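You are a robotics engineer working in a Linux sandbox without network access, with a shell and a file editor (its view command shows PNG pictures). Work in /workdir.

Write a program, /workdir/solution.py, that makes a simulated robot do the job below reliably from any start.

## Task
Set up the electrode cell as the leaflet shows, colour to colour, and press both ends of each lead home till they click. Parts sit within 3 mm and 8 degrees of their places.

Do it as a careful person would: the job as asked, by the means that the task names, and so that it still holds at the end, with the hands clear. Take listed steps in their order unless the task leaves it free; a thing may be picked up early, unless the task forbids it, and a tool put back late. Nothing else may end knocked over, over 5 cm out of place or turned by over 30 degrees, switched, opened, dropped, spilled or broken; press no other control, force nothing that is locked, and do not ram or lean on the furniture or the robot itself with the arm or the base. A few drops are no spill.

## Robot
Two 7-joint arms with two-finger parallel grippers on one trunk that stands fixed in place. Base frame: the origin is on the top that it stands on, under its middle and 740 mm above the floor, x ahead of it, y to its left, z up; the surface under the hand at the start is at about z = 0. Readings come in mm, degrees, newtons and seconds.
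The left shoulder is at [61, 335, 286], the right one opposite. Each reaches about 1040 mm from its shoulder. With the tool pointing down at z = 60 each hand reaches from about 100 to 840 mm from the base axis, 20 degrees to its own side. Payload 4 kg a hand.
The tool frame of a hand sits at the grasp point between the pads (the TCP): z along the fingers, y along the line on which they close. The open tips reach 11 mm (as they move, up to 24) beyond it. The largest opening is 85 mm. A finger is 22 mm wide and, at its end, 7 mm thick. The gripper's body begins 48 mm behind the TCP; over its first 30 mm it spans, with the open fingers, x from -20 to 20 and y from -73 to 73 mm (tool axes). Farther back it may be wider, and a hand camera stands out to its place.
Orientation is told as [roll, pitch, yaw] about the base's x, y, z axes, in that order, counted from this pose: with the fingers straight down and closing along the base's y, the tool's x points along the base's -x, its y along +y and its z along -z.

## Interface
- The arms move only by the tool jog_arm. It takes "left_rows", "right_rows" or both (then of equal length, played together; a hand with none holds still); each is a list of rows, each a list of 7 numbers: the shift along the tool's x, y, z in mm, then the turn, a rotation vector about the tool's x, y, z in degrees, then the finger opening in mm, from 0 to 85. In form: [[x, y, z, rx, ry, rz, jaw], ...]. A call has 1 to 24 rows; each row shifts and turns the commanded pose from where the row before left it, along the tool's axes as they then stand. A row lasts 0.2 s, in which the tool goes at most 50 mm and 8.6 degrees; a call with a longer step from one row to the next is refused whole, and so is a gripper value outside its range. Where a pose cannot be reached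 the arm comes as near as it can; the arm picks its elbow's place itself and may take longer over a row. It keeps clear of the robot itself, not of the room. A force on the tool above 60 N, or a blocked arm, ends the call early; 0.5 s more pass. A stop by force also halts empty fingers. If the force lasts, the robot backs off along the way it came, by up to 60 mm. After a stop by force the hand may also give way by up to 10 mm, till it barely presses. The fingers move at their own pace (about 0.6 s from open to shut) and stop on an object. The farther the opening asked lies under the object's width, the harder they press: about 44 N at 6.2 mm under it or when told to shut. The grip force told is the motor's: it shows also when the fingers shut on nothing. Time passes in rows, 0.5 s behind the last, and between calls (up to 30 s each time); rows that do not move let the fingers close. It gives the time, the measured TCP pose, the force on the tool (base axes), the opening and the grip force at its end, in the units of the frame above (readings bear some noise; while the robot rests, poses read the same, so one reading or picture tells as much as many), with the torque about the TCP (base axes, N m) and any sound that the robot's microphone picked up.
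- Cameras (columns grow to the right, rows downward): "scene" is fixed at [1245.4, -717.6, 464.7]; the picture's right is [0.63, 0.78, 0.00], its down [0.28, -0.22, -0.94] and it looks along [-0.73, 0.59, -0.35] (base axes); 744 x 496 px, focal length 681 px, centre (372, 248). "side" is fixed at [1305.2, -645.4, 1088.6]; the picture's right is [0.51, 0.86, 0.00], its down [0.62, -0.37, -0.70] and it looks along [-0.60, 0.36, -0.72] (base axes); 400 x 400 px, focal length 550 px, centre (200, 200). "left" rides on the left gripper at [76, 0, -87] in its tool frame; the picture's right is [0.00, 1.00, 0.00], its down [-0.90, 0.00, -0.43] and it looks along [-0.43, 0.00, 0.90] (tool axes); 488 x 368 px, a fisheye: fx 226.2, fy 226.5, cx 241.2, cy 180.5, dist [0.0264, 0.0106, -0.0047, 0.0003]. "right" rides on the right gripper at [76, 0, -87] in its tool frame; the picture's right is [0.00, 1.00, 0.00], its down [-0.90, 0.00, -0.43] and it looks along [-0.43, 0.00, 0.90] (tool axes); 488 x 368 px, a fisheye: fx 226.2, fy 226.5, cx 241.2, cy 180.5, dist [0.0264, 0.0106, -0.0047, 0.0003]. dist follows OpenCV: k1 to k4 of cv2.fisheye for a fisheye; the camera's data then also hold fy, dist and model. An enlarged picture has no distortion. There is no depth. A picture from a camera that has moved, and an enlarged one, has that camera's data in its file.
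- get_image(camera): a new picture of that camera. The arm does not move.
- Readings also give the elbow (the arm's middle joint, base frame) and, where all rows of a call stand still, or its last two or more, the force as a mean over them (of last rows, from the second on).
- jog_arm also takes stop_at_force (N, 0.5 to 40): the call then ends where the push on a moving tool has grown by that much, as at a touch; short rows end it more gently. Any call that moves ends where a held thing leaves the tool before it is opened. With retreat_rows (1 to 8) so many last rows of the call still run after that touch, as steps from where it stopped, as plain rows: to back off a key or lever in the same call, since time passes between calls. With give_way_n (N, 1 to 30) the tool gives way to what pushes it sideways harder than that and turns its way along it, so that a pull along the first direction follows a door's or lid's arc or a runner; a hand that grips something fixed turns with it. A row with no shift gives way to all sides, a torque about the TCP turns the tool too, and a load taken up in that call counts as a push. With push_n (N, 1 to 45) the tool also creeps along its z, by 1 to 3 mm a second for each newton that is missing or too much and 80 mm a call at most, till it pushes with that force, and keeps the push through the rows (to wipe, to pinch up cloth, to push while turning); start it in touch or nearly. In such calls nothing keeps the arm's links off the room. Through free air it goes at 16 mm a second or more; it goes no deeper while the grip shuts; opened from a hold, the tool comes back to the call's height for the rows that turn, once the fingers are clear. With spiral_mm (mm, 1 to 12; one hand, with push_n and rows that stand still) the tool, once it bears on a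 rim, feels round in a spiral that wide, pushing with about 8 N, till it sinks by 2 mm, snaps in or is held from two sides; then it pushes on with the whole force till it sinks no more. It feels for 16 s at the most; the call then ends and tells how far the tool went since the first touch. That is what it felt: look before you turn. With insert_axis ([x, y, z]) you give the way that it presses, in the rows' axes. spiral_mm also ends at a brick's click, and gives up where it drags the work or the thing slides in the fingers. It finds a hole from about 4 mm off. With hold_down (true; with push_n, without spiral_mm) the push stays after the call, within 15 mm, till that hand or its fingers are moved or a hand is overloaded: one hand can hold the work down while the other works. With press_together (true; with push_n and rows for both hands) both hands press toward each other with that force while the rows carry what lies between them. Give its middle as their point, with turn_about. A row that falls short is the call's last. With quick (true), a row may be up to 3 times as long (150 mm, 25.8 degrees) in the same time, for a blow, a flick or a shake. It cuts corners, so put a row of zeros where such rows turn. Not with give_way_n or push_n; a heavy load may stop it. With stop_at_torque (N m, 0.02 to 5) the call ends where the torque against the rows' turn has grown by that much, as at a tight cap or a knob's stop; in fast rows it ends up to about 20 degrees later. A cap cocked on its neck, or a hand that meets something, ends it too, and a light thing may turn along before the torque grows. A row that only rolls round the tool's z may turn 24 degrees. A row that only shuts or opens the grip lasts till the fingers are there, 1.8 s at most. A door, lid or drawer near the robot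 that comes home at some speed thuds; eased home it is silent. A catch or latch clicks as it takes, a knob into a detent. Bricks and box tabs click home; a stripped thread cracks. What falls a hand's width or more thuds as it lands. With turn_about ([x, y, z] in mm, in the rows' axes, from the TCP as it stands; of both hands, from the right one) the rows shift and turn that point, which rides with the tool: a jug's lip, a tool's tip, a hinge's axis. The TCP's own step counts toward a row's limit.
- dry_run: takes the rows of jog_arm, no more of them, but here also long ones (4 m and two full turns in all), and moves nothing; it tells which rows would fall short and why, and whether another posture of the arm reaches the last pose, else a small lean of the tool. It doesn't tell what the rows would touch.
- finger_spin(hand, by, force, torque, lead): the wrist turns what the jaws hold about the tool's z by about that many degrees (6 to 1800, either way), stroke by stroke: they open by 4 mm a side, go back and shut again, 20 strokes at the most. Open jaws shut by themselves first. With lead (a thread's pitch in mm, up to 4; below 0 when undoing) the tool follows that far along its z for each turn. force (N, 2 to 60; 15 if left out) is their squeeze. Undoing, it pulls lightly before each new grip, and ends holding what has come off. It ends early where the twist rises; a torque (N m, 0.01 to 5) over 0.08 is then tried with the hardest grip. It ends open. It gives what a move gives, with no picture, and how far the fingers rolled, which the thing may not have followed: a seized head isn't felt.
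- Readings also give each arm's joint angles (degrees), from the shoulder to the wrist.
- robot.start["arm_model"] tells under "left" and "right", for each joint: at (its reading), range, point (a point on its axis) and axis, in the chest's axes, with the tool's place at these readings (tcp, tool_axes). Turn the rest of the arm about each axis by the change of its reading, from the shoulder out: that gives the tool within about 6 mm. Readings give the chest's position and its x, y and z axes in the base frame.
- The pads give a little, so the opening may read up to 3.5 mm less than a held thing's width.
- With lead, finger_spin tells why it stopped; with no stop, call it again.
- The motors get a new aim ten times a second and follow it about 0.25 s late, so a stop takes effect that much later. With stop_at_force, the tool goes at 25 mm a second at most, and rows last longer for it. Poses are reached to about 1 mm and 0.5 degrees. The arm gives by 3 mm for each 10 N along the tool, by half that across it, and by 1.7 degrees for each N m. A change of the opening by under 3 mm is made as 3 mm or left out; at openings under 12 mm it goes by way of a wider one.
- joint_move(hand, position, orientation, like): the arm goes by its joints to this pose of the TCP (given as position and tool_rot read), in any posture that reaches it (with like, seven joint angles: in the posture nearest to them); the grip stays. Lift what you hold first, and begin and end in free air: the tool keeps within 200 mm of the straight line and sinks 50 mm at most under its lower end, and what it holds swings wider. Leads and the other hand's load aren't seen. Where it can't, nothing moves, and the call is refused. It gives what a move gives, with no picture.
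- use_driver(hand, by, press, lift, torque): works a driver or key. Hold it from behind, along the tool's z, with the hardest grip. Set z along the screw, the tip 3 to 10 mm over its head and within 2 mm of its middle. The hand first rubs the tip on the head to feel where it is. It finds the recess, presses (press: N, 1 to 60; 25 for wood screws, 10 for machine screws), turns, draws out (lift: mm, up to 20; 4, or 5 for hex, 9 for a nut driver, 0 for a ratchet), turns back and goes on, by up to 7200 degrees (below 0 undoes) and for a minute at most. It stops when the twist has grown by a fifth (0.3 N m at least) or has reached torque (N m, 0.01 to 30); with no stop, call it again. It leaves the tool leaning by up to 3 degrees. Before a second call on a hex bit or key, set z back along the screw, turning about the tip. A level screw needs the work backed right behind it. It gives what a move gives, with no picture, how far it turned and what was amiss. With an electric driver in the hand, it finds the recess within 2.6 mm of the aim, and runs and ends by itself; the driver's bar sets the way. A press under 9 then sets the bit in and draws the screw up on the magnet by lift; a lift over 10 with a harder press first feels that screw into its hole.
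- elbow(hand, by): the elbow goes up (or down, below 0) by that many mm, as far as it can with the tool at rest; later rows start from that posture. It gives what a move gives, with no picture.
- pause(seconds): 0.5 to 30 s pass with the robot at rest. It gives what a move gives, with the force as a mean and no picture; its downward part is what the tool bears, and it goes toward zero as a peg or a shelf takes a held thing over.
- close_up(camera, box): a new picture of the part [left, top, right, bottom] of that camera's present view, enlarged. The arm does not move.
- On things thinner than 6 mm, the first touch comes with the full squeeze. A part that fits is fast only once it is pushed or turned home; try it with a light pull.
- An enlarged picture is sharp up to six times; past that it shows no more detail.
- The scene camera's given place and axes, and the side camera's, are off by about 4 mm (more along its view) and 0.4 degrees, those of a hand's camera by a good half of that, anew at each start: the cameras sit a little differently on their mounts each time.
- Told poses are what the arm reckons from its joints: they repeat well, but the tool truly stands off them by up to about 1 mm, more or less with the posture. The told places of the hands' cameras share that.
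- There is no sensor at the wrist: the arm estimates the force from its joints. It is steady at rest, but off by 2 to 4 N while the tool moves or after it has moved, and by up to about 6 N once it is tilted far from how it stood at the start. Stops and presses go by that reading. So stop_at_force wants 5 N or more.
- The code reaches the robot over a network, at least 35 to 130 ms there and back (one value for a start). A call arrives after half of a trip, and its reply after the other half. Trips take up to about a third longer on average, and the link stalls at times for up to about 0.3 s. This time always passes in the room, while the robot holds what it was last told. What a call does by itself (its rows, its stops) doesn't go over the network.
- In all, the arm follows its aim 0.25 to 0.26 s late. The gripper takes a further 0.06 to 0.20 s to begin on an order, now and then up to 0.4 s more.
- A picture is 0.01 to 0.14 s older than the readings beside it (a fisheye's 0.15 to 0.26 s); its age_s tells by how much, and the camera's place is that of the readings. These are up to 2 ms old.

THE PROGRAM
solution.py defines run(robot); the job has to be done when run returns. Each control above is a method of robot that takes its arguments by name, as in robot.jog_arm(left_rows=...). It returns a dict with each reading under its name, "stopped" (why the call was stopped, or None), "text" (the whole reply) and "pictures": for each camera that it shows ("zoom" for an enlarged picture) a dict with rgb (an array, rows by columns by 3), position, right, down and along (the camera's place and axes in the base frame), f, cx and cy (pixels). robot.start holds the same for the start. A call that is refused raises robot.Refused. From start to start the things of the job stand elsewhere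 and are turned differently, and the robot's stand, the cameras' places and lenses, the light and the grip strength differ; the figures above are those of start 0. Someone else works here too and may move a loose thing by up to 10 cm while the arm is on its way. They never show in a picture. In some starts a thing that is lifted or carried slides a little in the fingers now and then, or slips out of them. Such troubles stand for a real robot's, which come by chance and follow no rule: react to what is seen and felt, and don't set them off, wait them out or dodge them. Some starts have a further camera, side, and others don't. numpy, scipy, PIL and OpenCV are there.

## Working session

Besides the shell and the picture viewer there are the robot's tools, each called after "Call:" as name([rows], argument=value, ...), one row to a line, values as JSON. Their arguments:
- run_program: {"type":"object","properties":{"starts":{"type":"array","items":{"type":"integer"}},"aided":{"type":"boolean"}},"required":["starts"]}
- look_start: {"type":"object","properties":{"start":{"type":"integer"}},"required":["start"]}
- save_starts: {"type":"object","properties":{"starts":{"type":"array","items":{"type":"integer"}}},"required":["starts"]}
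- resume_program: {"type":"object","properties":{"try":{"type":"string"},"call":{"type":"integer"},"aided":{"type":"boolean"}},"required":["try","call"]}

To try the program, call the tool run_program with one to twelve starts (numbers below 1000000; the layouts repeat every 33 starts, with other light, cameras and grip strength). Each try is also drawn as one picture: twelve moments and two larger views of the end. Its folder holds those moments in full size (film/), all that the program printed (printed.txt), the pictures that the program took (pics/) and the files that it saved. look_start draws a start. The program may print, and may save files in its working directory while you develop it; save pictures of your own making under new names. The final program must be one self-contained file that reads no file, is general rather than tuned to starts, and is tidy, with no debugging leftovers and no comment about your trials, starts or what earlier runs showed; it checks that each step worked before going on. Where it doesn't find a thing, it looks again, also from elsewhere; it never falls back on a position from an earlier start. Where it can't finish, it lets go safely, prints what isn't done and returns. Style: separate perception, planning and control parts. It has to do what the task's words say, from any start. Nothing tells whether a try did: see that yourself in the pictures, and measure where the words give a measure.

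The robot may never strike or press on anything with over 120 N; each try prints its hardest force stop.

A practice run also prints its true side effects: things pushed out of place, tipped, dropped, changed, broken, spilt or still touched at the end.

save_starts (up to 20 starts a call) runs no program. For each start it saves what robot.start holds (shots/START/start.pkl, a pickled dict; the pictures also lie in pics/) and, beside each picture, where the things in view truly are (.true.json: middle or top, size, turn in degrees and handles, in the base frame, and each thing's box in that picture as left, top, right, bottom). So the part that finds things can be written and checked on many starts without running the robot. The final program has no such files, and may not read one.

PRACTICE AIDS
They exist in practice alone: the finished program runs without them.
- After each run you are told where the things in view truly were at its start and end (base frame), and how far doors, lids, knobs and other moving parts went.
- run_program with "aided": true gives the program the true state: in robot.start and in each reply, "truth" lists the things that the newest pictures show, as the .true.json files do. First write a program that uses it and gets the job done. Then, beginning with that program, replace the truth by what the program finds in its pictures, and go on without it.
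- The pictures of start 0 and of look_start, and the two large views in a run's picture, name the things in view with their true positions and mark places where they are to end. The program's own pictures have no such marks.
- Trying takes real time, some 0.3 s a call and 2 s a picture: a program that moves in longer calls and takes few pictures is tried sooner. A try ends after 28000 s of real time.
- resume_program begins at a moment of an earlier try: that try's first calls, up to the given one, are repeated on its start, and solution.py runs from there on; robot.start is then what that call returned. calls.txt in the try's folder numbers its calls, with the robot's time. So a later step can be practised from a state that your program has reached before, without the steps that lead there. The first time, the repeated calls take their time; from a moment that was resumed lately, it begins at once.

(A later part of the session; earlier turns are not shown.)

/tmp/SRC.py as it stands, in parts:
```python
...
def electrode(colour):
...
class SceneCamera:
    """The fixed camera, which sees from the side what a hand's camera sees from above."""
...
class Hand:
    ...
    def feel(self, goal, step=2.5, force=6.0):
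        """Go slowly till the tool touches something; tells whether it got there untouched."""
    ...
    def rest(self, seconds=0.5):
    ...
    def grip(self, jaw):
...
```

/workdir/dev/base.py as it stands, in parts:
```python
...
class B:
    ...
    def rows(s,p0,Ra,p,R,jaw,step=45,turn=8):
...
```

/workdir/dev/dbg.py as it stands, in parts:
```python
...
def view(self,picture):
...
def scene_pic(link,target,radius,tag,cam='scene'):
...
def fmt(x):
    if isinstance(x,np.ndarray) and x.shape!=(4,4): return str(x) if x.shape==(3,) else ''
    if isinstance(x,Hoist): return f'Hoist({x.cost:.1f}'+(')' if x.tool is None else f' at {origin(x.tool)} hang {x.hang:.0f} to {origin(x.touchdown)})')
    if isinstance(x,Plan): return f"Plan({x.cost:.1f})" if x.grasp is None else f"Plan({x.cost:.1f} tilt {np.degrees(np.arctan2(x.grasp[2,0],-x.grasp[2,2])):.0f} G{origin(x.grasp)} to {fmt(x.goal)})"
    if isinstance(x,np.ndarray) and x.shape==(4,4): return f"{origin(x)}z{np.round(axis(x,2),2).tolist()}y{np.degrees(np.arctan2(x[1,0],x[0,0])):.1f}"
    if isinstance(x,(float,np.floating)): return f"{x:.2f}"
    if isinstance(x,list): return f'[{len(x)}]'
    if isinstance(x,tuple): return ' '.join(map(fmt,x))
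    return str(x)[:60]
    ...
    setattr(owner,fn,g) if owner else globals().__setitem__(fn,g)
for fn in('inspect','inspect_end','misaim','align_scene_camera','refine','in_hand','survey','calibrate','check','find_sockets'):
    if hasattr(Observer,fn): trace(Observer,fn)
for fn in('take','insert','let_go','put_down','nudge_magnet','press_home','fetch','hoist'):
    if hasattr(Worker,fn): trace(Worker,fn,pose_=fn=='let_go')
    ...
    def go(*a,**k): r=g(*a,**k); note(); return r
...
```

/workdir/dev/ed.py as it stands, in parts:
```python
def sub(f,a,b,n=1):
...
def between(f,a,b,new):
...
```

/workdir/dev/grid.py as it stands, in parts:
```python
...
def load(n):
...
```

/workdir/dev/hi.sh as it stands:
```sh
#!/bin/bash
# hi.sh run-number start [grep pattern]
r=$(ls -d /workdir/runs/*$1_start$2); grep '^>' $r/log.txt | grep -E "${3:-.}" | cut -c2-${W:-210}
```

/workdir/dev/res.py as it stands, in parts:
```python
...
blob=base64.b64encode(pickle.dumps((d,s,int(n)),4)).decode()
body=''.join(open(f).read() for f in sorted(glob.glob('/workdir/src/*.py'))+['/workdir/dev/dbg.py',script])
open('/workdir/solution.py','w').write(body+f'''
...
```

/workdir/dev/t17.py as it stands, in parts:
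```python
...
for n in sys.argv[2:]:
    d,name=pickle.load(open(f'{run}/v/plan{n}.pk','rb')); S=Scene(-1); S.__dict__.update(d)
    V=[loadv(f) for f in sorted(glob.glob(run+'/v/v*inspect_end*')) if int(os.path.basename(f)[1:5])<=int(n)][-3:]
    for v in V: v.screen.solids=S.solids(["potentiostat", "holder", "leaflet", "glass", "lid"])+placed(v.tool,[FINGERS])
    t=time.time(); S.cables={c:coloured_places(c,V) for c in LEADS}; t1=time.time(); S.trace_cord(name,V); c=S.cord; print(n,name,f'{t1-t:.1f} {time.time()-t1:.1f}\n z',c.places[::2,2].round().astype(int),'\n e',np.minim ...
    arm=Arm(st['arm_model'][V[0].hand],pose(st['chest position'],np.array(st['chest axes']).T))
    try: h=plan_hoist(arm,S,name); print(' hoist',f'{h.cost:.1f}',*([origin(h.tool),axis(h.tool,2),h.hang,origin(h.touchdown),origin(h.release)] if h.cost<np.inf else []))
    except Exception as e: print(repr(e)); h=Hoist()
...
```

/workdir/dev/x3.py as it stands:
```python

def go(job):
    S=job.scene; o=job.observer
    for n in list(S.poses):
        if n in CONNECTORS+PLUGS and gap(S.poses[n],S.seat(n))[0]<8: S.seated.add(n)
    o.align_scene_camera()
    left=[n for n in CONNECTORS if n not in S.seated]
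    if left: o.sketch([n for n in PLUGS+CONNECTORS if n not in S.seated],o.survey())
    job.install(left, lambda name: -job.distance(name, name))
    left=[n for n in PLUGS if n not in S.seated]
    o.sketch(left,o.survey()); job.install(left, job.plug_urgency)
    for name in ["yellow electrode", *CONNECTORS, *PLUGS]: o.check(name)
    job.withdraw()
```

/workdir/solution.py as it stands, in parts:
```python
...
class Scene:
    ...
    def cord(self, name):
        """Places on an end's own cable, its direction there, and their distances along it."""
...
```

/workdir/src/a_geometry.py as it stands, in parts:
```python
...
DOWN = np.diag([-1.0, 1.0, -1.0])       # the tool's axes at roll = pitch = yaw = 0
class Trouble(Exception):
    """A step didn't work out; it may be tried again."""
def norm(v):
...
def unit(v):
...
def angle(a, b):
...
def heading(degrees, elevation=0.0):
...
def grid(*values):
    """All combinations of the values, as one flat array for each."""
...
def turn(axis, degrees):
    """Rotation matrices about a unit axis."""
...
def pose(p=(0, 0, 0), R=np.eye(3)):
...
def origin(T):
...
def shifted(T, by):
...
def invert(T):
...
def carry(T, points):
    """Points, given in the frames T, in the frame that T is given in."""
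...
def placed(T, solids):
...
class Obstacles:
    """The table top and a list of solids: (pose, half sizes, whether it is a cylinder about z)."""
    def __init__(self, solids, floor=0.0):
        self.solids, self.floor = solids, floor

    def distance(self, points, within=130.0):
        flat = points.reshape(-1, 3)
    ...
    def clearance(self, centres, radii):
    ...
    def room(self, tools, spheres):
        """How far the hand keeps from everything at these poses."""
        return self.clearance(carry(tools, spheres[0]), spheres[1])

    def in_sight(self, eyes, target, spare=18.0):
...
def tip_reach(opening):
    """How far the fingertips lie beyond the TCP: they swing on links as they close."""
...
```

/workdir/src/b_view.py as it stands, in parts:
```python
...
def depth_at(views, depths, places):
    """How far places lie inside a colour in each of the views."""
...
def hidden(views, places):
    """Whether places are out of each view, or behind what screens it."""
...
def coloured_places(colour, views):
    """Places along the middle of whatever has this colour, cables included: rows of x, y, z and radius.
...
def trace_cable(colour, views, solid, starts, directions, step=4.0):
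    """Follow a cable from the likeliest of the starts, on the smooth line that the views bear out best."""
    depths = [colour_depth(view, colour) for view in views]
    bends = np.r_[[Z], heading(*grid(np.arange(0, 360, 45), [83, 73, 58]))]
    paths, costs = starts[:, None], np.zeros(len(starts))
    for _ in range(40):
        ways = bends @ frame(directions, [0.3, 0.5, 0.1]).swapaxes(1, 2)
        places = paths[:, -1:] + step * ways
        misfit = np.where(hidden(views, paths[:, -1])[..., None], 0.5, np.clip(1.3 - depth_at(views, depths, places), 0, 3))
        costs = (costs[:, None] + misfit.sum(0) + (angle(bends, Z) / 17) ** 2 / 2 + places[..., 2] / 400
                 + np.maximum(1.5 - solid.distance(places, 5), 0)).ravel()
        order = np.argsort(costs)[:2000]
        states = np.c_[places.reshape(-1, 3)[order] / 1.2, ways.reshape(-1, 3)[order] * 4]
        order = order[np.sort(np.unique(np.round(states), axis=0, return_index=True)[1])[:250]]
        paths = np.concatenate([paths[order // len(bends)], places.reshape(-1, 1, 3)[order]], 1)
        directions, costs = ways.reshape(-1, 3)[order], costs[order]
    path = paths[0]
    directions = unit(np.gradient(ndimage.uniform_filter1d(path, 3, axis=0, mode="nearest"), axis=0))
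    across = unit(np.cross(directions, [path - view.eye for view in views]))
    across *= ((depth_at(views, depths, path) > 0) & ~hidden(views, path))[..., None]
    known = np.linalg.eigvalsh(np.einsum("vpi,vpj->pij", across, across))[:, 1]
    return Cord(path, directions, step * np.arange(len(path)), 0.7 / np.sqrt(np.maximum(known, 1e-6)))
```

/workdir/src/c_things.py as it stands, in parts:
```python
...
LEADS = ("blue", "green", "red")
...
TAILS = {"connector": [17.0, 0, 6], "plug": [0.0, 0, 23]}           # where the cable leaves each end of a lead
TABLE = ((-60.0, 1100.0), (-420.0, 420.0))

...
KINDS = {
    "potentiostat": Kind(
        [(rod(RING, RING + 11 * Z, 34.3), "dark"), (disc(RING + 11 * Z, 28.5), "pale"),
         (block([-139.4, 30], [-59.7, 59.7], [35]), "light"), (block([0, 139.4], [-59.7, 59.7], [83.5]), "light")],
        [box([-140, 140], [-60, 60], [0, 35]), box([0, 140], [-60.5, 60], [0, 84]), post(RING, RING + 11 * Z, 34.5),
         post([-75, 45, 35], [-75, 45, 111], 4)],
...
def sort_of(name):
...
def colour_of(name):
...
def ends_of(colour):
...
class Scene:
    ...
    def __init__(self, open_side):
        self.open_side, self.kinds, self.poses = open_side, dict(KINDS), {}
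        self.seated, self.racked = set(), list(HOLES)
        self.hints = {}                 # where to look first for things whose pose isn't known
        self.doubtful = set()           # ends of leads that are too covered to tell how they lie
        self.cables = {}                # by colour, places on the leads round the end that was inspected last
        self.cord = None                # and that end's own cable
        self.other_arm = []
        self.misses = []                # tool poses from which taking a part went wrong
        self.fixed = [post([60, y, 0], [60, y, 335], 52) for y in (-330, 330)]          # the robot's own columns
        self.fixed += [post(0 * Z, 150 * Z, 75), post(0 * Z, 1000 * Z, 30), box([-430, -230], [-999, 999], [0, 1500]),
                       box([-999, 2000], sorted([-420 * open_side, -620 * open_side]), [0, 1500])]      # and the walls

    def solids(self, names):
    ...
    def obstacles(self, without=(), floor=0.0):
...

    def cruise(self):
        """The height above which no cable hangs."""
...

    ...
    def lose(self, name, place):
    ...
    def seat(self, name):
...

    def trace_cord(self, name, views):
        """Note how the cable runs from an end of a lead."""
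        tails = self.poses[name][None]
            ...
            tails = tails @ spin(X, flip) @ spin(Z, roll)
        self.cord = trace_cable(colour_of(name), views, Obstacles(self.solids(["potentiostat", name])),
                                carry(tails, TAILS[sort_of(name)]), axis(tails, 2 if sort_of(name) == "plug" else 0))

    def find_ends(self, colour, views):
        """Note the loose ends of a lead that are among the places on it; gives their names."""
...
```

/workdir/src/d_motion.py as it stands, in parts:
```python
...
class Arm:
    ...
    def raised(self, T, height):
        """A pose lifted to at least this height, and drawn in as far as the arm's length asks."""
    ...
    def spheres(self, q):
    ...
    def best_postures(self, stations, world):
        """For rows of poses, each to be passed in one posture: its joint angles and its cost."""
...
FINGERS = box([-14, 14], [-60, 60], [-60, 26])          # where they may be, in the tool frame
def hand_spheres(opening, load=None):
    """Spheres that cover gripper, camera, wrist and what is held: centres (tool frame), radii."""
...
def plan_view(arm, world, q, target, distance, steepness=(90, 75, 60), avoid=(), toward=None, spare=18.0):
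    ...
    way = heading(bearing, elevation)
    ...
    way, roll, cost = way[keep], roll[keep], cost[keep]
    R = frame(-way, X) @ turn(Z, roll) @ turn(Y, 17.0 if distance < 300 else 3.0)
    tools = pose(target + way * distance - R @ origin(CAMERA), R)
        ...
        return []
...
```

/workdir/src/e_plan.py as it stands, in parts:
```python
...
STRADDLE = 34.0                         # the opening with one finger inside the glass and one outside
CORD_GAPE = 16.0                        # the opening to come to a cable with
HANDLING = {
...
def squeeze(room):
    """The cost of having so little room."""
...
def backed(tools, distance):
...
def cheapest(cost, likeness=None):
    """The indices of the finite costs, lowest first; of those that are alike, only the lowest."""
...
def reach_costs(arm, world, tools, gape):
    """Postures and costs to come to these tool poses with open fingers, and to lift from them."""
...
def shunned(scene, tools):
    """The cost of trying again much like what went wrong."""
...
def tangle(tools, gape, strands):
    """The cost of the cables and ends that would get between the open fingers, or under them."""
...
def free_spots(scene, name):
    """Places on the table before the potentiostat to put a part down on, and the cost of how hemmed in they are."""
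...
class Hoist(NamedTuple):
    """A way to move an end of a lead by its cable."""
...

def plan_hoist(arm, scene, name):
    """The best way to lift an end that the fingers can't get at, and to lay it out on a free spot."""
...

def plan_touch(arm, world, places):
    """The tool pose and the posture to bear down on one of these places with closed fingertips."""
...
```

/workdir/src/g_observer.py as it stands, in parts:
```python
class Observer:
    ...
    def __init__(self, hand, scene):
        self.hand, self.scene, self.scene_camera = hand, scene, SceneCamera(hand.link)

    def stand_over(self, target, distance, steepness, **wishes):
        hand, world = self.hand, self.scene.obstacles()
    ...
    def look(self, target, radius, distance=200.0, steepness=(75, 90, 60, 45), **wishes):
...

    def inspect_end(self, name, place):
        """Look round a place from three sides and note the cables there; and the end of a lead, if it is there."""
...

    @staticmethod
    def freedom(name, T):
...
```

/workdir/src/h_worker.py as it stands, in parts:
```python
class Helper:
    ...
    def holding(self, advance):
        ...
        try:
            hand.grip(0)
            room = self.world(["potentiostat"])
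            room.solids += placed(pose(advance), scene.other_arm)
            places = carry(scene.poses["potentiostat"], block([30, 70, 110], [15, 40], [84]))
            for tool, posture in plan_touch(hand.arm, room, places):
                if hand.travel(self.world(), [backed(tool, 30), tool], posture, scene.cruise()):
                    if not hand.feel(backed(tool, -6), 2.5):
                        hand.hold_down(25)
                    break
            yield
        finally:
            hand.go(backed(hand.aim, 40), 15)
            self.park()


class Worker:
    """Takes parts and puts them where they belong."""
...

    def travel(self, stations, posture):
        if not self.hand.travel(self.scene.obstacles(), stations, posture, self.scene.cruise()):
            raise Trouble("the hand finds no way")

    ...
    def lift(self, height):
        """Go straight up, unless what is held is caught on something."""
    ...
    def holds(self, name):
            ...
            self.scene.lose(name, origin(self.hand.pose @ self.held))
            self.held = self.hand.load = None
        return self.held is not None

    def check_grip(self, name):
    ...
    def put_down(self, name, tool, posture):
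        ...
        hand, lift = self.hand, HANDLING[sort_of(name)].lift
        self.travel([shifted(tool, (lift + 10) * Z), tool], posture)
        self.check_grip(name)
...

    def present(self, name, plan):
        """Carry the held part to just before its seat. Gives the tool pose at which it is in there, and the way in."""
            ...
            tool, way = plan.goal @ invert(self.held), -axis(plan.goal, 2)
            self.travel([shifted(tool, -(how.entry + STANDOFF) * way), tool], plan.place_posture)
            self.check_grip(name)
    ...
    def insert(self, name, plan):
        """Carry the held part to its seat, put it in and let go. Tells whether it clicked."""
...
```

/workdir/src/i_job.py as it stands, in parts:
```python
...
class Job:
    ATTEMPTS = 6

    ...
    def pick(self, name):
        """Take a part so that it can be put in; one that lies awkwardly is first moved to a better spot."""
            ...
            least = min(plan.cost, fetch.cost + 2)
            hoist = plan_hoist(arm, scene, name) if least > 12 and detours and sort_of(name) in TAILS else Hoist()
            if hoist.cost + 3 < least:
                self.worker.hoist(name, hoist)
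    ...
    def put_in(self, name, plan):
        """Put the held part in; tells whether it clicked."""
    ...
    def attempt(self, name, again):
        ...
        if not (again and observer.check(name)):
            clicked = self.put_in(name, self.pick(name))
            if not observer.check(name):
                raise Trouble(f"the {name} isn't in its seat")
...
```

View /tmp/v.png

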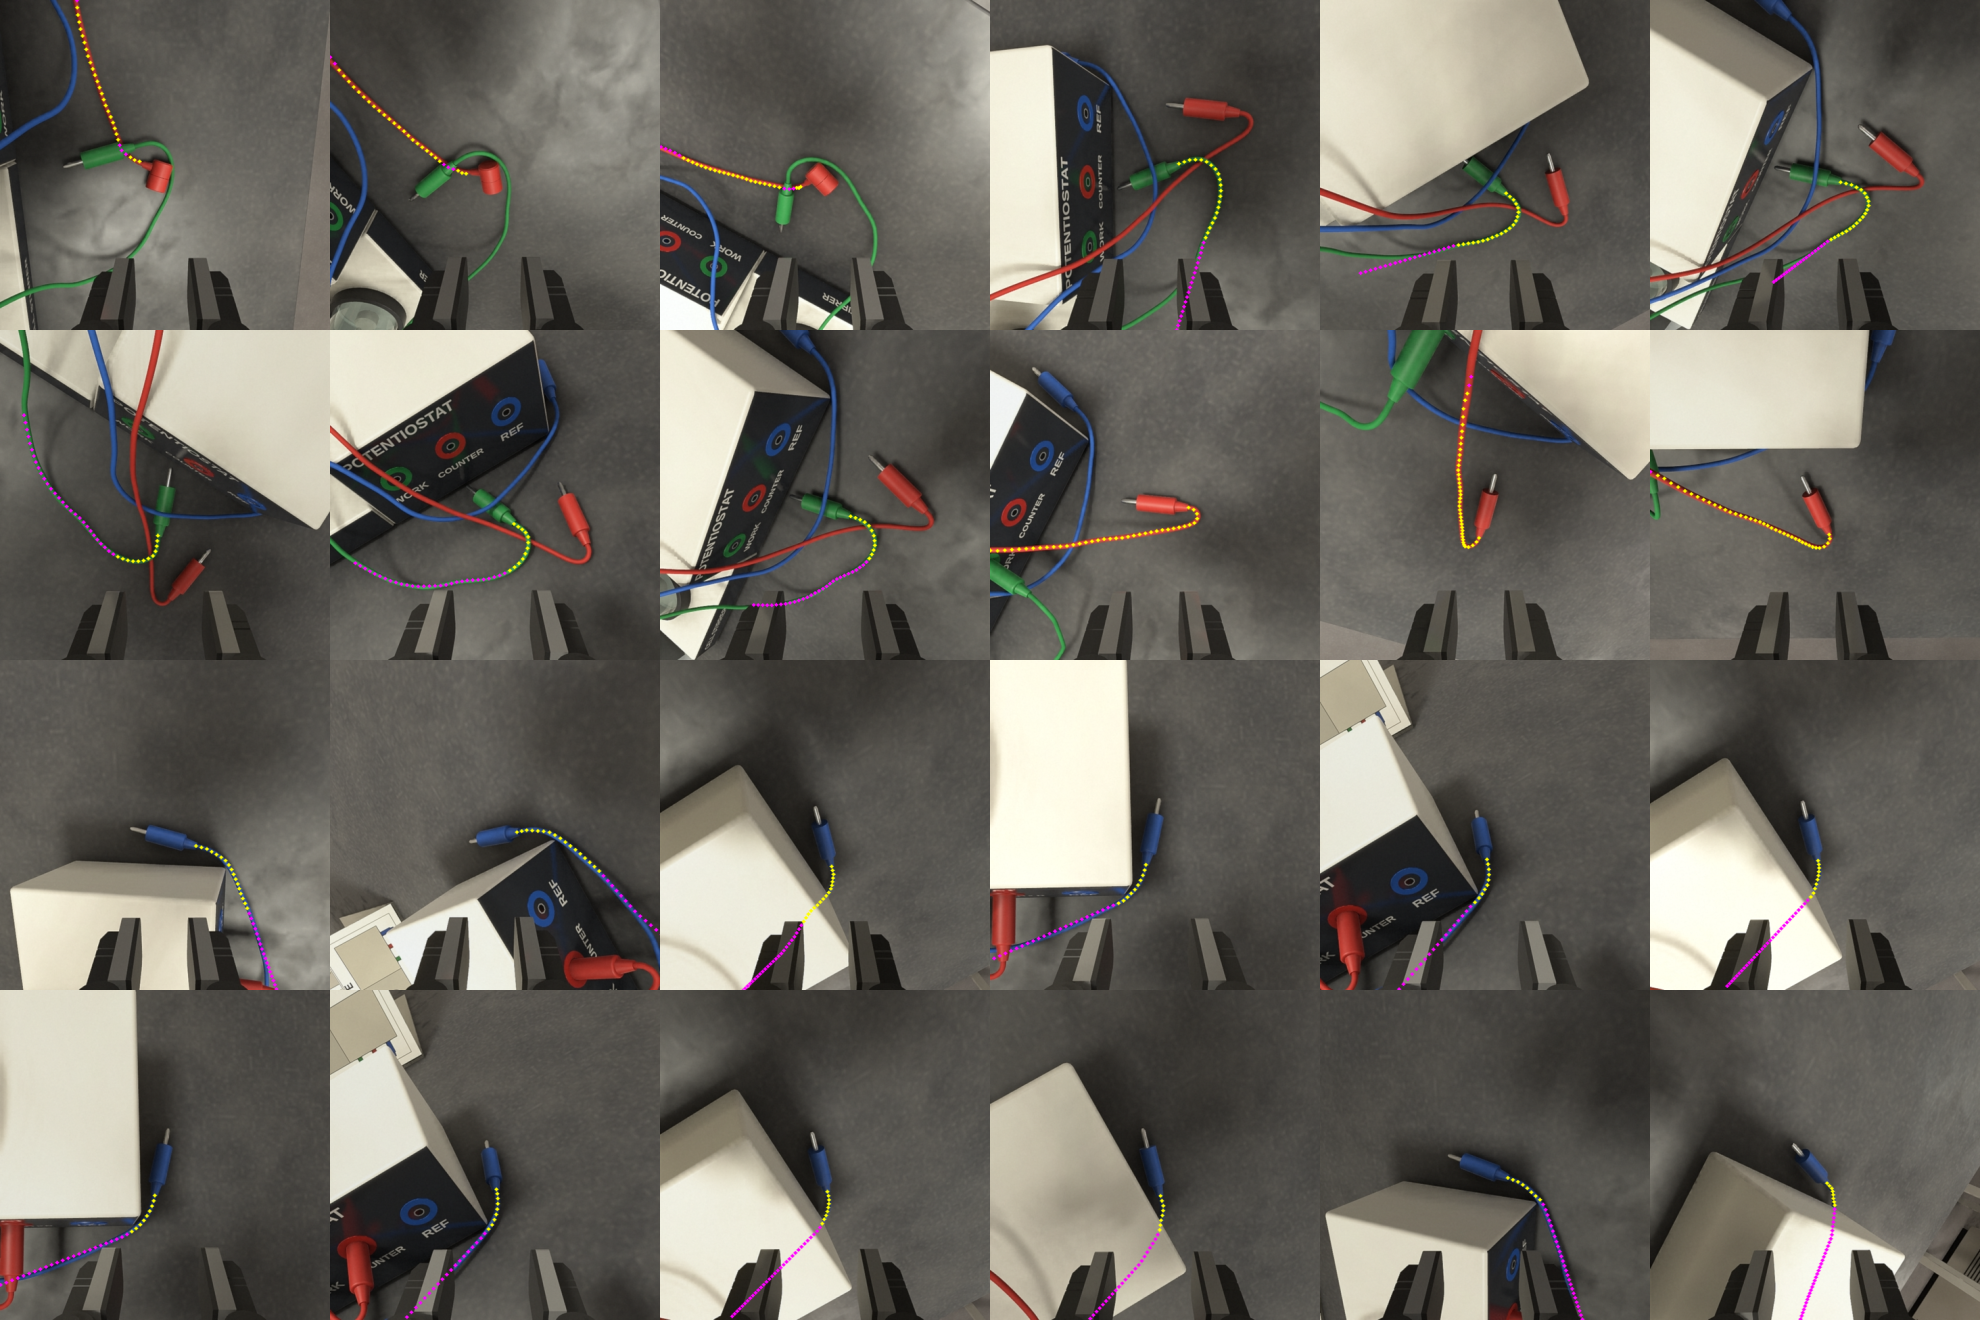

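```bash
cd /workdir; cat > /tmp/e.py <<'E'
exec(open('/workdir/dev/ed.py').read())
sub('src/b_view.py','''        misfit = np.where(hidden(views, paths[:, -1])[..., None], 0.5, np.clip(1.3 - depth_at(views, depths, places), 0, 3))
''','''        misfit = np.clip(1.3 - depth_at(views, depths, places), 0, np.where(hidden(views, paths[:, -1]), 0.8, 3)[..., None])
''')
sub('src/b_view.py','''    across *= ((depth_at(views, depths, path) > 0) & ~hidden(views, path))[..., None]
''','''    across *= (depth_at(views, depths, path) > 0)[..., None]
''')
sub('src/a_geometry.py','''        self.solids, self.floor = solids, floor
''','''        self.solids, self.floor = solids, floor
        self.leash = np.zeros(3), np.inf                  # from where, and how far, a cable lets the hand go
''')
sub('src/a_geometry.py','''        return self.clearance(carry(tools, spheres[0]), spheres[1])
''','''        return np.minimum(self.clearance(carry(tools, spheres[0]), spheres[1]), self.leash[1] - norm(origin(tools) - self.leash[0]))
''')
sub('src/c_things.py','''        self.cord = None                # and that end's own cable
''','')
sub('src/c_things.py','''    def trace_cord(self, name, views):
        """Note how the cable runs from an end of a lead."""''','''    def cord(self, name, views):
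        """How the cable runs from an end of a lead."""''')
sub('src/c_things.py','''        self.cord = trace_cable(colour_of(name), views, Obstacles(self.solids(["potentiostat", name])),
                                carry(''','''        return trace_cable(colour_of(name), views, Obstacles(self.solids(["potentiostat", name])),
                           carry(''')
sub('src/c_things.py','''    def cruise(self):''','''    def tethered(self, name, hang=0.0, without=()):
        """The obstacles for a hand that holds a part, or holds its cable so far from it."""
        world = self.obstacles(without)
        for other in self.seated.intersection(ends_of(colour_of(name))) if sort_of(name) in TAILS else []:
            world.leash = origin(self.poses[other]), CABLE - hang
        return world

    def cruise(self):''')
sub('src/c_things.py','''TABLE = (''','''CABLE = 400.0                           # how far apart those ends may be taken
TABLE = (''')
sub('src/d_motion.py','17.0 if distance < 300 else 3.0','np.interp(distance, [200, 250, 380], [17, 7, 3])')
between('src/g_observer.py','    def inspect_end(','    @staticmethod','''    def look_round(self, place, count):
        """Wide views of a place from so many sides, as far as the hand gets there."""
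        views, bulky = [], self.scene.solids(["potentiostat", "holder", "leaflet", "glass", "lid"])
        for steepness in ((75, 90, 60, 45), (60, 75, 45), (60, 75, 45))[-count:]:
            with suppress(Trouble):
                views.append(self.look(place, 110, 250, steepness, avoid=[view.eye - place for view in views], spare=30))
                views[-1].screen.solids = bulky + placed(self.hand.pose, [FINGERS])
        return views

    def inspect_end(self, name, place):
        """Look round a place and note the cables there; and the end of a lead, if it is there."""
        scene = self.scene
        for _ in range(2):
            self.end_views = self.look_round(place, 3)
            if len(self.end_views) < 2:
                return False
            scene.cables = {colour: coloured_places(colour, self.end_views) for colour in LEADS}
            if name not in scene.find_ends(colour_of(name), self.end_views):
                return False
            place, aimed_at = origin(scene.poses[name]), place
            if norm(place - aimed_at) < 45:
                break
        return True

    def inspect_cord(self, name):
        """Follow the cable from the end that was inspected last."""
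        farther_on = self.scene.cord(name, self.end_views).places[20]
        return self.scene.cord(name, self.end_views + self.look_round(farther_on, 2))

''')
sub('src/g_observer.py','''SceneCamera(hand.link)
''','''SceneCamera(hand.link)
        self.end_views = []
''')
between('src/e_plan.py','def plan_hoist','def plan_touch','''def plan_hoist(arm, scene, name, cord):
    """The best way to lift an end that the fingers can't get at, and to lay it out on a free spot."""
    world, tip = scene.obstacles([name], -5), tip_reach(CORD_GAPE)
    sure = np.flatnonzero((cord.lengths > 10) & (cord.errors < 4))
    which, tilt, bearing, roll = grid(sure, [0, 20, 40], np.arange(0, 360, 45), np.arange(0, 360, 22.5))
    which, R = which.astype(int), turn(Z, bearing) @ turn(Y, tilt) @ DOWN @ turn(Z, roll)
    askew = abs(cord.directions[which, None] @ R)[:, 0]
    corner = 11 * abs(R[:, 2, 0]) + (CORD_GAPE / 2 + 7) * abs(R[:, 2, 1])
    depth = np.minimum(8.0, (cord.places[which, 2] + 1.5 - corner) / -R[:, 2, 2])
    keep = (askew[:, 1] < 0.4) & (askew[:, 2] < 0.8) & (depth > 1.5) & ((tilt > 0) | (bearing == 0))
    which, tools = which[keep], backed(pose(cord.places[which], R), (tip - depth)[:, None])[keep]
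    spots, crowding = free_spots(scene, name)
    if not len(tools) or not len(spots):
        return Hoist()
    strands = np.concatenate([rows[(rows[:, 3] > 3.6) | (colour != colour_of(name))] for colour, rows in scene.cables.items()])
    picks, costs = reach_costs(arm, world, tools, CORD_GAPE)
    costs += (3 * askew[keep, 1] + (8 - depth[keep]) / 4 + (cord.lengths / 30 + cord.errors / 3)[which]
              + shunned(scene, tools) + tangle(tools, CORD_GAPE, strands)
              + squeeze(np.min([world.room(shifted(tools, height * Z), hand_spheres(0)) for height in (20, 40, 60)], 0)))
    spot, yaw = grid(range(len(spots)), np.arange(0, 360, 45))
    crowding += 3 * np.exp(-norm(spots - origin(scene.poses[name])) / 60)
    spots, crowding = spots[spot.astype(int)], crowding[spot.astype(int)]
    toward_cell, best = unit((origin(scene.seat("glass")) - spots) * [1, 0.2, 0]), Hoist()
    for i in cheapest(costs, which[:, None] // 3)[:4]:
        hang, R = cord.lengths[which[i]] + 2 * KINDS[name].size, turn(Z, yaw) @ tools[i, :3, :3]
        touchdown = pose(spots + (hang + tip) * Z, R)
        release = pose(spots + (hang - KINDS[name].size) * toward_cell + (tip + 14) * Z, R)
        world = scene.tethered(name, cord.lengths[which[i]], [name])
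        postures, cost = arm.best_postures(np.stack([touchdown, release, backed(release, 50)], 1), world)
        cost += (costs[i] + crowding + abs(postures - picks[i]).max(1) + angle(heading(yaw), X) / 90
                 + squeeze(np.min([world.room(T, hand_spheres(CORD_GAPE)) for T in (touchdown, release)], 0) / 4))
        if cost.min() < best.cost:
            j = cost.argmin()
            best = Hoist(cost[j], tools[i], picks[i], hang, touchdown[j], release[j], postures[j])
    return best


''')
sub('src/h_worker.py','''    def travel(self, stations, posture):
        if not self.hand.travel(self.scene.obstacles(), stations, posture, self.scene.cruise()):
''','''    def travel(self, stations, posture, world=None, cruise=None):
        if not self.hand.travel(world or self.scene.obstacles(), stations, posture, self.scene.cruise() if cruise is None else cruise):
''')
sub('src/h_worker.py','self.travel([shifted(tool, (lift + 10) * Z), tool], posture)','self.travel([shifted(tool, (lift + 10) * Z), tool], posture, self.scene.tethered(name))')
sub('src/h_worker.py','* way), tool], plan.place_posture)','* way), tool], plan.place_posture, self.scene.tethered(name))')
between('src/h_worker.py','''            hand.grip(0)
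            self.lift(50)''','''            hand.load = None
            hand.grip(30)''','''            hand.grip(0)
            self.lift(50)
            if hand.opening < 0.8:
                raise Trouble("the fingers don't hold the cable")
        try:
            world, height = scene.tethered(name, plan.hang - 2 * KINDS[name].size, [name]), max(plan.hang + 60, 190)
            hand.feel(hand.arm.raised(hand.aim, height), 5, 12)
            hand.load = np.array([[*(hand.aim[2, :3] * -depth + 20 * Z), 15] for depth in np.arange(15, plan.hang - 15, 20)])
            self.travel([hand.arm.raised(plan.touchdown, height), plan.touchdown, plan.release], plan.place_posture, world, 0)
            hand.rest(1.5)
            hand.feel(plan.touchdown, 5, 10)
            hand.feel(plan.release, 5, 10)
        finally:
            scene.lose(name, origin(hand.pose) + origin(plan.touchdown - plan.release) * 0.7)
''')
sub('src/i_job.py','''            hoist = plan_hoist(arm, scene, name) if least > 12 and detours and sort_of(name) in TAILS else Hoist()
''','''            awkward = least > 11 and detours and sort_of(name) in TAILS
            hoist = plan_hoist(arm, scene, name, self.observer.inspect_cord(name)) if awkward else Hoist()
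''')
sub('src/i_job.py','ATTEMPTS = 6','ATTEMPTS = 8')
sub('dev/dbg.py',"'inspect_end',","'inspect_end','inspect_cord',")
sub('dev/dbg.py',"    if isinstance(x,Hoist)","    if isinstance(x,Cord): return 'z'+str(x.places[::4,2].round().astype(int).tolist())+' e'+str(np.minimum(x.errors[::4],9).round().astype(int).tolist())\n    if isinstance(x,Hoist)")
sub('dev/t17.py',"S.trace_cord(name,V); c=S.cord;","c=S.cord(name,V);")
sub('dev/t17.py',"plan_hoist(arm,S,name)","plan_hoist(arm,S,name,c)")
sub('dev/t17.py',"S.__dict__.update(d)","d.pop('cord',0); S.__dict__.update(d)")
E
python /tmp/e.py; python dev/t17.py 029_12 514 618 675 762 820 855 | grep -v '^ z'; dev/mk.sh src/*.py dev/dbg.py
```

```text
514 red connector 0.2 0.5
 e [1.5 1.6 9.  1.4 1.4 1.4 1.4 1.4 1.4 1.4 1.4 1.4 1.4 1.4 1.4 9.  9.  9.  9.  9.  9. ]
 hoist 22.3 [ 542.56 -246.27   22.95] [ 0.  0. -1.] 64.0 [ 640.85 -357.99   88.45] [ 598.24 -347.03   38.45]
618 green plug 0.2 0.5
 e [1.7 1.7 1.6 1.6 1.9 2.  2.  2.  1.9 1.9 1.9 2.  2.  9.  9.  9.  1.9 2.5 2.6 2.7 2.7]
 hoist 7.6 [ 519.26 -233.78   31.55] [ 0.    0.34 -0.94] 188.0 [ 400.23 -359.79  212.45] [ 518.73 -255.28   38.45]
675 green plug 0.3 0.5
 e [1.5 1.4 1.3 1.3 1.5 1.8 1.9 2.  2.1 2.1 2.1 2.1 2.1 2.2 2.3 2.3 2.2 7.1 9.  9.  9. ]
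 hoist 7.3 [ 588.48 -258.97   22.95] [ 0.  0. -1.] 108.0 [ 580.23 -359.39  132.45] [ 507.36 -331.56   38.45]
762 red plug 0.2 0.5
 e [1.9 1.4 1.1 1.1 1.2 1.2 1.2 1.2 1.2 1.1 1.1 1.1 1.1 1.1 1.  1.  1.  1.1 1.1 1.  9. ]
 hoist 4.0 [ 638.95 -267.59   38.79] [ 0.  0. -1.] 100.0 [ 580.17 -359.27  124.45] [ 514.79 -334.26   38.45]
820 blue plug 0.1 0.6
 e [2.5 1.7 1.3 1.  2.2 2.1 2.1 2.1 2.  2.  2.  1.9 1.9 1.9 1.8 1.6 9.  9.  9.  9.  9. ]
 hoist inf
855 blue plug 0.1 0.6
 e [2.3 1.7 1.2 1.  1.6 1.6 1.6 1.6 1.6 9.  9.  9.  9.  9.  9.  9.  9.  9.  9.  9.  9. ]
 hoist inf
```

```bash
cd /workdir; ls shots | tr '\n' ' '; ls shots/3 shots/3/pics; cat > /tmp/s.py <<'E'
import json,glob,numpy as np,cv2
ims=[]
for s in range(20):
    T={}
    for f in glob.glob(f'/workdir/shots/{s}/**/*.true.json',recursive=True):
        d=json.load(open(f)); d=d if isinstance(d,list) else d.get('things',d)
        for t in d: T[t['name']]=t
    p=T['potentiostat']; c=np.array(p.get('centre',p.get('middle'))); sg=1 if c[1]<0 else -1
    im=np.full((300,380,3),255,np.uint8); k=0.36
    P=lambda q:(int(160+k*sg*(q[0]-c[0])),int(170-k*sg*(q[1]-c[1])))
    cv2.rectangle(im,P(c+[-140,-60,0]),P(c+[140,60,0]),(0,0,0)); cv2.circle(im,P(c+[-75*sg,0,0]),10,(0,0,0)); cv2.line(im,P([-60,-420*sg]),P([1100,-420*sg]),(0,0,0)); cv2.circle(im,P([60,-330*sg]),18,(0,0,0))
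    for n,t in T.items():
        q=t.get('centre',t.get('middle')); C={'red':(0,0,220),'green':(0,160,0),'blue':(230,0,0)}.get(n.split()[0],(120,120,120))
        if 'plug' in n: cv2.circle(im,P(q),5,C,-1)
        elif 'connector' in n: cv2.circle(im,P(q),5,C,2)
        elif 'lead' in n: cv2.circle(im,P(q),2,C,-1)
        elif n in('electrode holder','leaflet'):
            a=np.radians(t['yaw']); h=np.array([np.cos(a),np.sin(a),0])*(85 if 'hol' in n else 210); cv2.line(im,P(q+h),P(q-h),C,8)
    cv2.putText(im,str(s),(5,15),0,.5,(0,0,0)); cv2.rectangle(im,(0,0),(379,299),(200,200,200)); ims.append(im)
cv2.imwrite('/tmp/v.png',np.vstack([np.hstack(ims[i:i+5]) for i in range(0,20,5)]))
E
python /tmp/s.py
```

```text
0 1 10 11 12 13 14 15 16 17 18 19 2 3 4 5 6 7 8 9 shots/3:
pics
start.pkl

shots/3/pics:
000_left.json
000_left.png
000_left.true.json
000_right.json
000_right.png
000_right.true.json
000_scene.json
000_scene.png
000_scene.true.json
000_side.json
000_side.png
000_side.true.json
```

View /tmp/v.png

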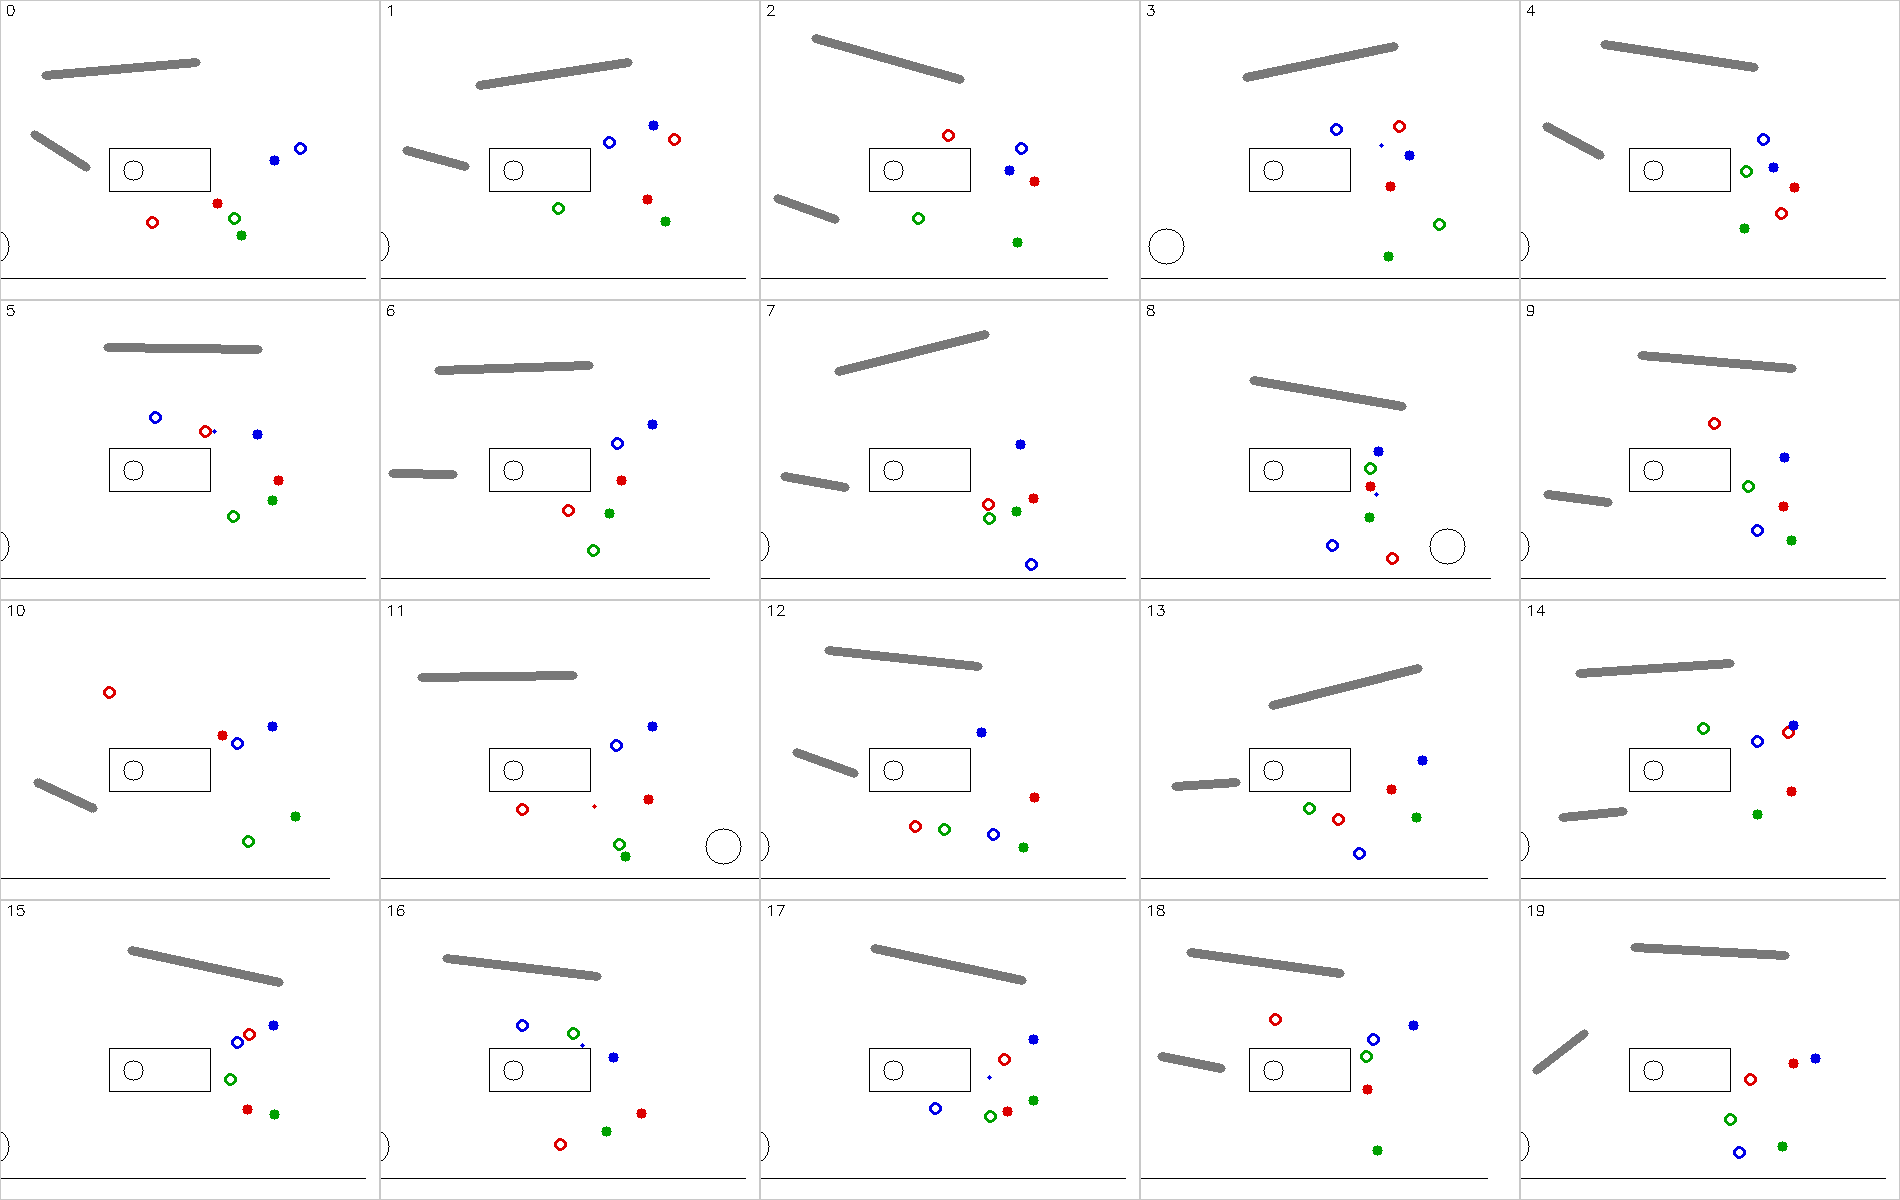

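```bash
cd /workdir; cat > /tmp/e.py <<'E'
exec(open('/workdir/dev/ed.py').read())
sub('src/e_plan.py','''def plan_touch(''','''def plan_layout(arm, scene, name, tool, posture):
    """Tool poses and postures to lift a lead by its connector, from above its plug, and to let the plug down
    on a free spot. They are near to the pose and the posture in which the connector goes onto its electrode."""
    plug_name, world = ends_of(colour_of(name))[0], scene.obstacles()
    spots, crowding = free_spots(scene, plug_name)
    x, y, _ = carry(invert(scene.poses["potentiostat"]), spots).T
    places = [spots[i] + (DANGLE + 90) * Z for i in cheapest(crowding + abs(x + 130) / 200 + abs(y + 230) / 30)[:1]]
    if plug_name in scene.poses:
        places.insert(0, origin(scene.poses[plug_name]) + (DANGLE + 90) * Z)
    stops = []
    for place in places:
        tools = np.array([arm.raised(T, 0) for T in pose(place, turn(Z, np.arange(0, 360, 15.0)) @ tool[:3, :3])])
        postures, cost = arm.best_postures(np.stack([tools, shifted(tools, -100 * Z)], 1), world)
        cost += norm(origin(tools) - place) / 30 + abs(postures - posture).max(1) + squeeze(world.room(tools, hand_spheres(15)) / 4)
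        stops += [(tools[i], postures[i]) for i in cheapest(cost)[:1]]
    return stops


def plan_touch(''')
sub('src/e_plan.py','''CORD_GAPE = 16.0 ''','''DANGLE = 505.0                          # how far a lead reaches down from its connector
CORD_GAPE = 16.0 ''')
sub('src/h_worker.py','''    def present(self''','''    def lay_out(self, name, plan):
        """Lift a lead clear by its connector and let its plug down in the open. Otherwise the plug would be
        dragged against the potentiostat."""
        hand, scene, plug_name = self.hand, self.scene, ends_of(colour_of(name))[0]
        for tool, posture in plan_layout(hand.arm, scene, name, plan.goal @ invert(self.held), plan.place_posture):
            if hand.travel(scene.obstacles(), [tool], posture, scene.cruise()):
                self.check_grip(name)
                scene.poses[plug_name] = pose(origin(tool) * [1, 1, 0]) @ KINDS[plug_name].rests[0].attitude
        if hand.aim[2, 3] > DANGLE:
            hand.rest(3)
            hand.go(shifted(hand.aim, (DANGLE - 10 - hand.aim[2, 3]) * Z), 15)

    def present(self''')
sub('src/i_job.py','''            clicked = self.put_in(name, self.pick(name))
''','''            plan = self.pick(name)
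            if sort == "connector" and not scene.seated.intersection(ends_of(colour_of(name))):
                self.worker.lay_out(name, plan)
            clicked = self.put_in(name, plan)
''')
sub('dev/dbg.py',"'fetch','hoist')","'fetch','hoist','lay_out')")
E
python /tmp/e.py; cat dev/x3.py > dev/x4.py; cat >> dev/x4.py <<'E'
_lo=Worker.lay_out
def lo(self,name,plan):
    h=self.hand; L=h.link; r,t=h.rest,h.travel
    def pic(): scene_pic(L,np.array([560,230*self.scene.open_side,280.]),340,'sw')
    def rest(s=0.5):
        for i in range(4): pic(); r(0.6)
    def tv(*a): x=t(*a); pic(); return x
    h.rest,h.travel=rest,tv
    try: _lo(self,name,plan)
    finally: del h.rest,h.travel
    pic()
Worker.lay_out=lo
E
W=120 dev/hi.sh 025 12 'attempt|check'; W=120 dev/hi.sh 025 11 'attempt|check';  W=120 dev/hi.sh 025 0 'attempt'; ls runs
```

```text
 #84 check glass = True [ 455.  -119.    34.9]z[-0.0, 0.0, 1.0]y0.2 d[ 0.4 -1.4  0.5] true#84 [455, -118, 65] y148 t0 
 #114 check magnet = True [ 455.  -119.9   38.9]z[-0.0, 0.0, 1.0]y0.2 d[  0.4  -1.3 -11. ] true#114 [455, -119, 45] y15
 #144 check lid = True [ 455.1 -118.8   87. ]z[0.0, -0.01, 1.0]y0.6 d[ 0.1 -0.1  0.1] true#144 [455, -107, 98] y1 t0 
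 #170 check yellow electrode = True [ 442.7 -106.6  122.9]z[0.01, -0.0, 1.0]y0.5 d[ 0.4 -0.3 -0.3] true#170 [442, -106,
 #196 check blue electrode = True [ 469.6 -106.3  122.7]z[0.0, 0.0, 1.0]y0.7 d[ 0.1 -0.5 -0.3] true#196 [469, -106, 106
 #222 check red electrode = True [ 469.4 -133.5  122.5]z[0.01, -0.02, 1.0]y0.2 d[ 0.4 -0.2  0.1] true#222 [469, -133, 1
 #248 check green electrode = True [ 442.4 -133.5  123. ]z[0.01, 0.0, 1.0]y-0.0 d[ 0.6 -0.  -0. ] true#248 [443, -133, 
 #321 check blue connector = True [ 469.1 -104.4  147.2]z[0.0, 0.01, 1.0]y-0.0 d[ 0.1  2.3 -1. ] true#321 [466, -104, 1
 #406 check green connector = False [ 442.9 -134.   142.1]z[-0.0, -0.01, 1.0]y-150.0  true#406 [423, -109, 248] y67 t36
 #462 check green connector = True [ 442.5 -134.1  146.9]z[0.02, -0.02, 1.0]y0.2 d[ 1.1 -2.6 -2.1] true#462 [439, -132,
 #84 check glass = True [646.8 117.8  34.9]z[0.0, -0.0, 1.0]y179.8 d[0.8 0.6 0.3] true#84 [646, 118, 65] y70 t0 
 #187 check magnet = True [646.9 117.7  38.9]z[0.0, -0.0, 1.0]y179.8 d[  0.1   0.  -12.8] true#187 [646, 118, 45] y110 
 #218 check lid = True [647.  117.5  87.3]z[0.0, -0.01, 1.0]y179.9 d[0.9 0.6 0.7] true#218 [646, 105, 98] y-180 t0 
 #244 check yellow electrode = True [661.1 103.7 123.5]z[-0.0, -0.0, 1.0]y-179.7 d[-0.3  0.6 -0.3] true#244 [660, 104, 
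 #270 check blue electrode = True [634.1 103.3 122.9]z[-0.0, -0.01, 1.0]y179.5 d[-0.6 -0.2 -1.4] true#270 [633, 104, 10
 #298 check red electrode = True [634.6 131.2 123.7]z[0.0, 0.01, 1.0]y178.8 d[ 0.2 -0.5  0.9] true#298 [633, 131, 106] 
 #324 check green electrode = True [660.8 130.8 123.6]z[-0.0, -0.01, 1.0]y179.1 d[-0.  -0.6  0.1] true#324 [660, 132, 1
 #396 check blue connector = True [632.  105.9 147.2]z[-0.06, -0.02, 1.0]y178.9 d[-2.   1.4  0.2] true#396 [628, 108, 1
 #453 check green connector = True [661.1 133.5 147.6]z[-0.02, 0.04, 1.0]y179.1 d[0.5 2.6 1.8] true#453 [663, 133, 148]
 #512 check red connector = True [634.3 133.6 148. ]z[0.0, 0.04, 1.0]y179.1 d[-0.2  0.7  2.2] true#512 [636, 135, 148] 
 #605 check red plug = True [501.5 192.5  48.3]z[0.0, 1.0, 0.0]y179.8 d[ 0.4 12.   4.5] true#605 [500, 189, 48] y-178 t
002_start0
003_start0
004_start0
005_start0
006_start0
007_start0
007_start33
008_start0
008_start33
009_start0
010_start0
011_start0
012_start0
013_start0
014_start0
015_start0
016_start0
016_start8
017_start8
018_start0
018_start1
018_start10
018_start11
018_start12
018_start14
018_start17
018_start2
018_start3
018_start5
018_start7
018_start9
019_start0
019_start11
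019_start12
019_start14
019_start2
019_start3
019_start7
019_start9
021_start0
022_start0
023_start0
023_start11
023_start12
024_start0
024_start11
024_start12
024_start33
025_start0
025_start11
025_start12
026_start11
027_start12
028_start12
029_start12
```

```bash
cd /workdir; python dev/res.py 025_12 248 dev/x4.py
```

```text
(no output)
```

Call:
resume_program(try="025_start12", call=248, aided=true)

```text
start 12: the program ran to its end; ended at 3252 s after 1776 calls; force stops 0; side effects: none; picture: runs/030_start12/film.png
truly, at the start (base frame, mm): glass cell middle [194.0, -335.0, 30.0], turned -162.0 degrees; stirring magnet middle [673.0, -262.0, 6.0], turned 145.0 degrees; cell lid middle [368.0, -252.0, 11.0], turned -138.0 degrees; green electrode middle [286.0, -105.0, 51.0], turned -20.0 degrees; red electrode middle [211.0, -78.0, 51.0], turned -20.0 degrees; blue electrode middle [324.0, -119.0, 51.0], turned -20.0 degrees; yellow gas tube middle [249.0, -91.0, 52.0], turned -20.0 degrees; green connector middle [598.0, -283.0, 8.0], turned 94.0 degrees; green plug middle [817.0, -333.0, 6.0], turned -95.0 degrees; red connector middle [517.0, -275.0, 7.0], turned 57.0 degrees; red plug middle [849.0, -195.0, 6.0], turned -160.0 degrees; blue connector middle [733.0, -298.0, 8.0], turned 34.0 degrees; blue plug middle [702.0, -14.0, 6.0], turned 111.0 degrees; leaflet middle [485.0, 191.0, 133.0], turned -6.0 degrees; potentiostat middle [530.0, -118.0, 56.0], turned 0.0 degrees; electrode holder middle [268.0, -98.0, 27.0], turned -20.0 degrees
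truly, at the end (base frame, mm): glass cell middle [455.0, -118.0, 65.0], turned 149.0 degrees; stirring magnet middle [455.0, -119.0, 45.0], turned 158.0 degrees; cell lid middle [455.0, -107.0, 98.0], turned 1.0 degrees; green electrode middle [443.0, -133.0, 106.0], turned -11.0 degrees; red electrode middle [470.0, -132.0, 106.0], turned -148.0 degrees; blue electrode middle [469.0, -105.0, 106.0], turned -57.0 degrees; yellow gas tube middle [442.0, -106.0, 107.0], turned -71.0 degrees; green connector middle [689.0, -350.0, 9.0], turned 131.0 degrees; green plug middle [695.0, -261.0, 6.0], turned -65.0 degrees; red connector middle [512.0, -278.0, 8.0], turned 37.0 degrees; red plug middle [391.0, -275.0, 6.0], turned -121.0 degrees; blue connector middle [517.0, -359.0, 6.0], turned -144.0 degrees; blue plug middle [700.0, -289.0, 6.0], turned -148.0 degrees; red lead middle [440.0, -323.0, 10.0]; potentiostat middle [530.0, -118.0, 56.0], turned 0.0 degrees; blue lead middle [636.0, -397.0, 0.0]
EXC Trouble('something is under the fingers')
```

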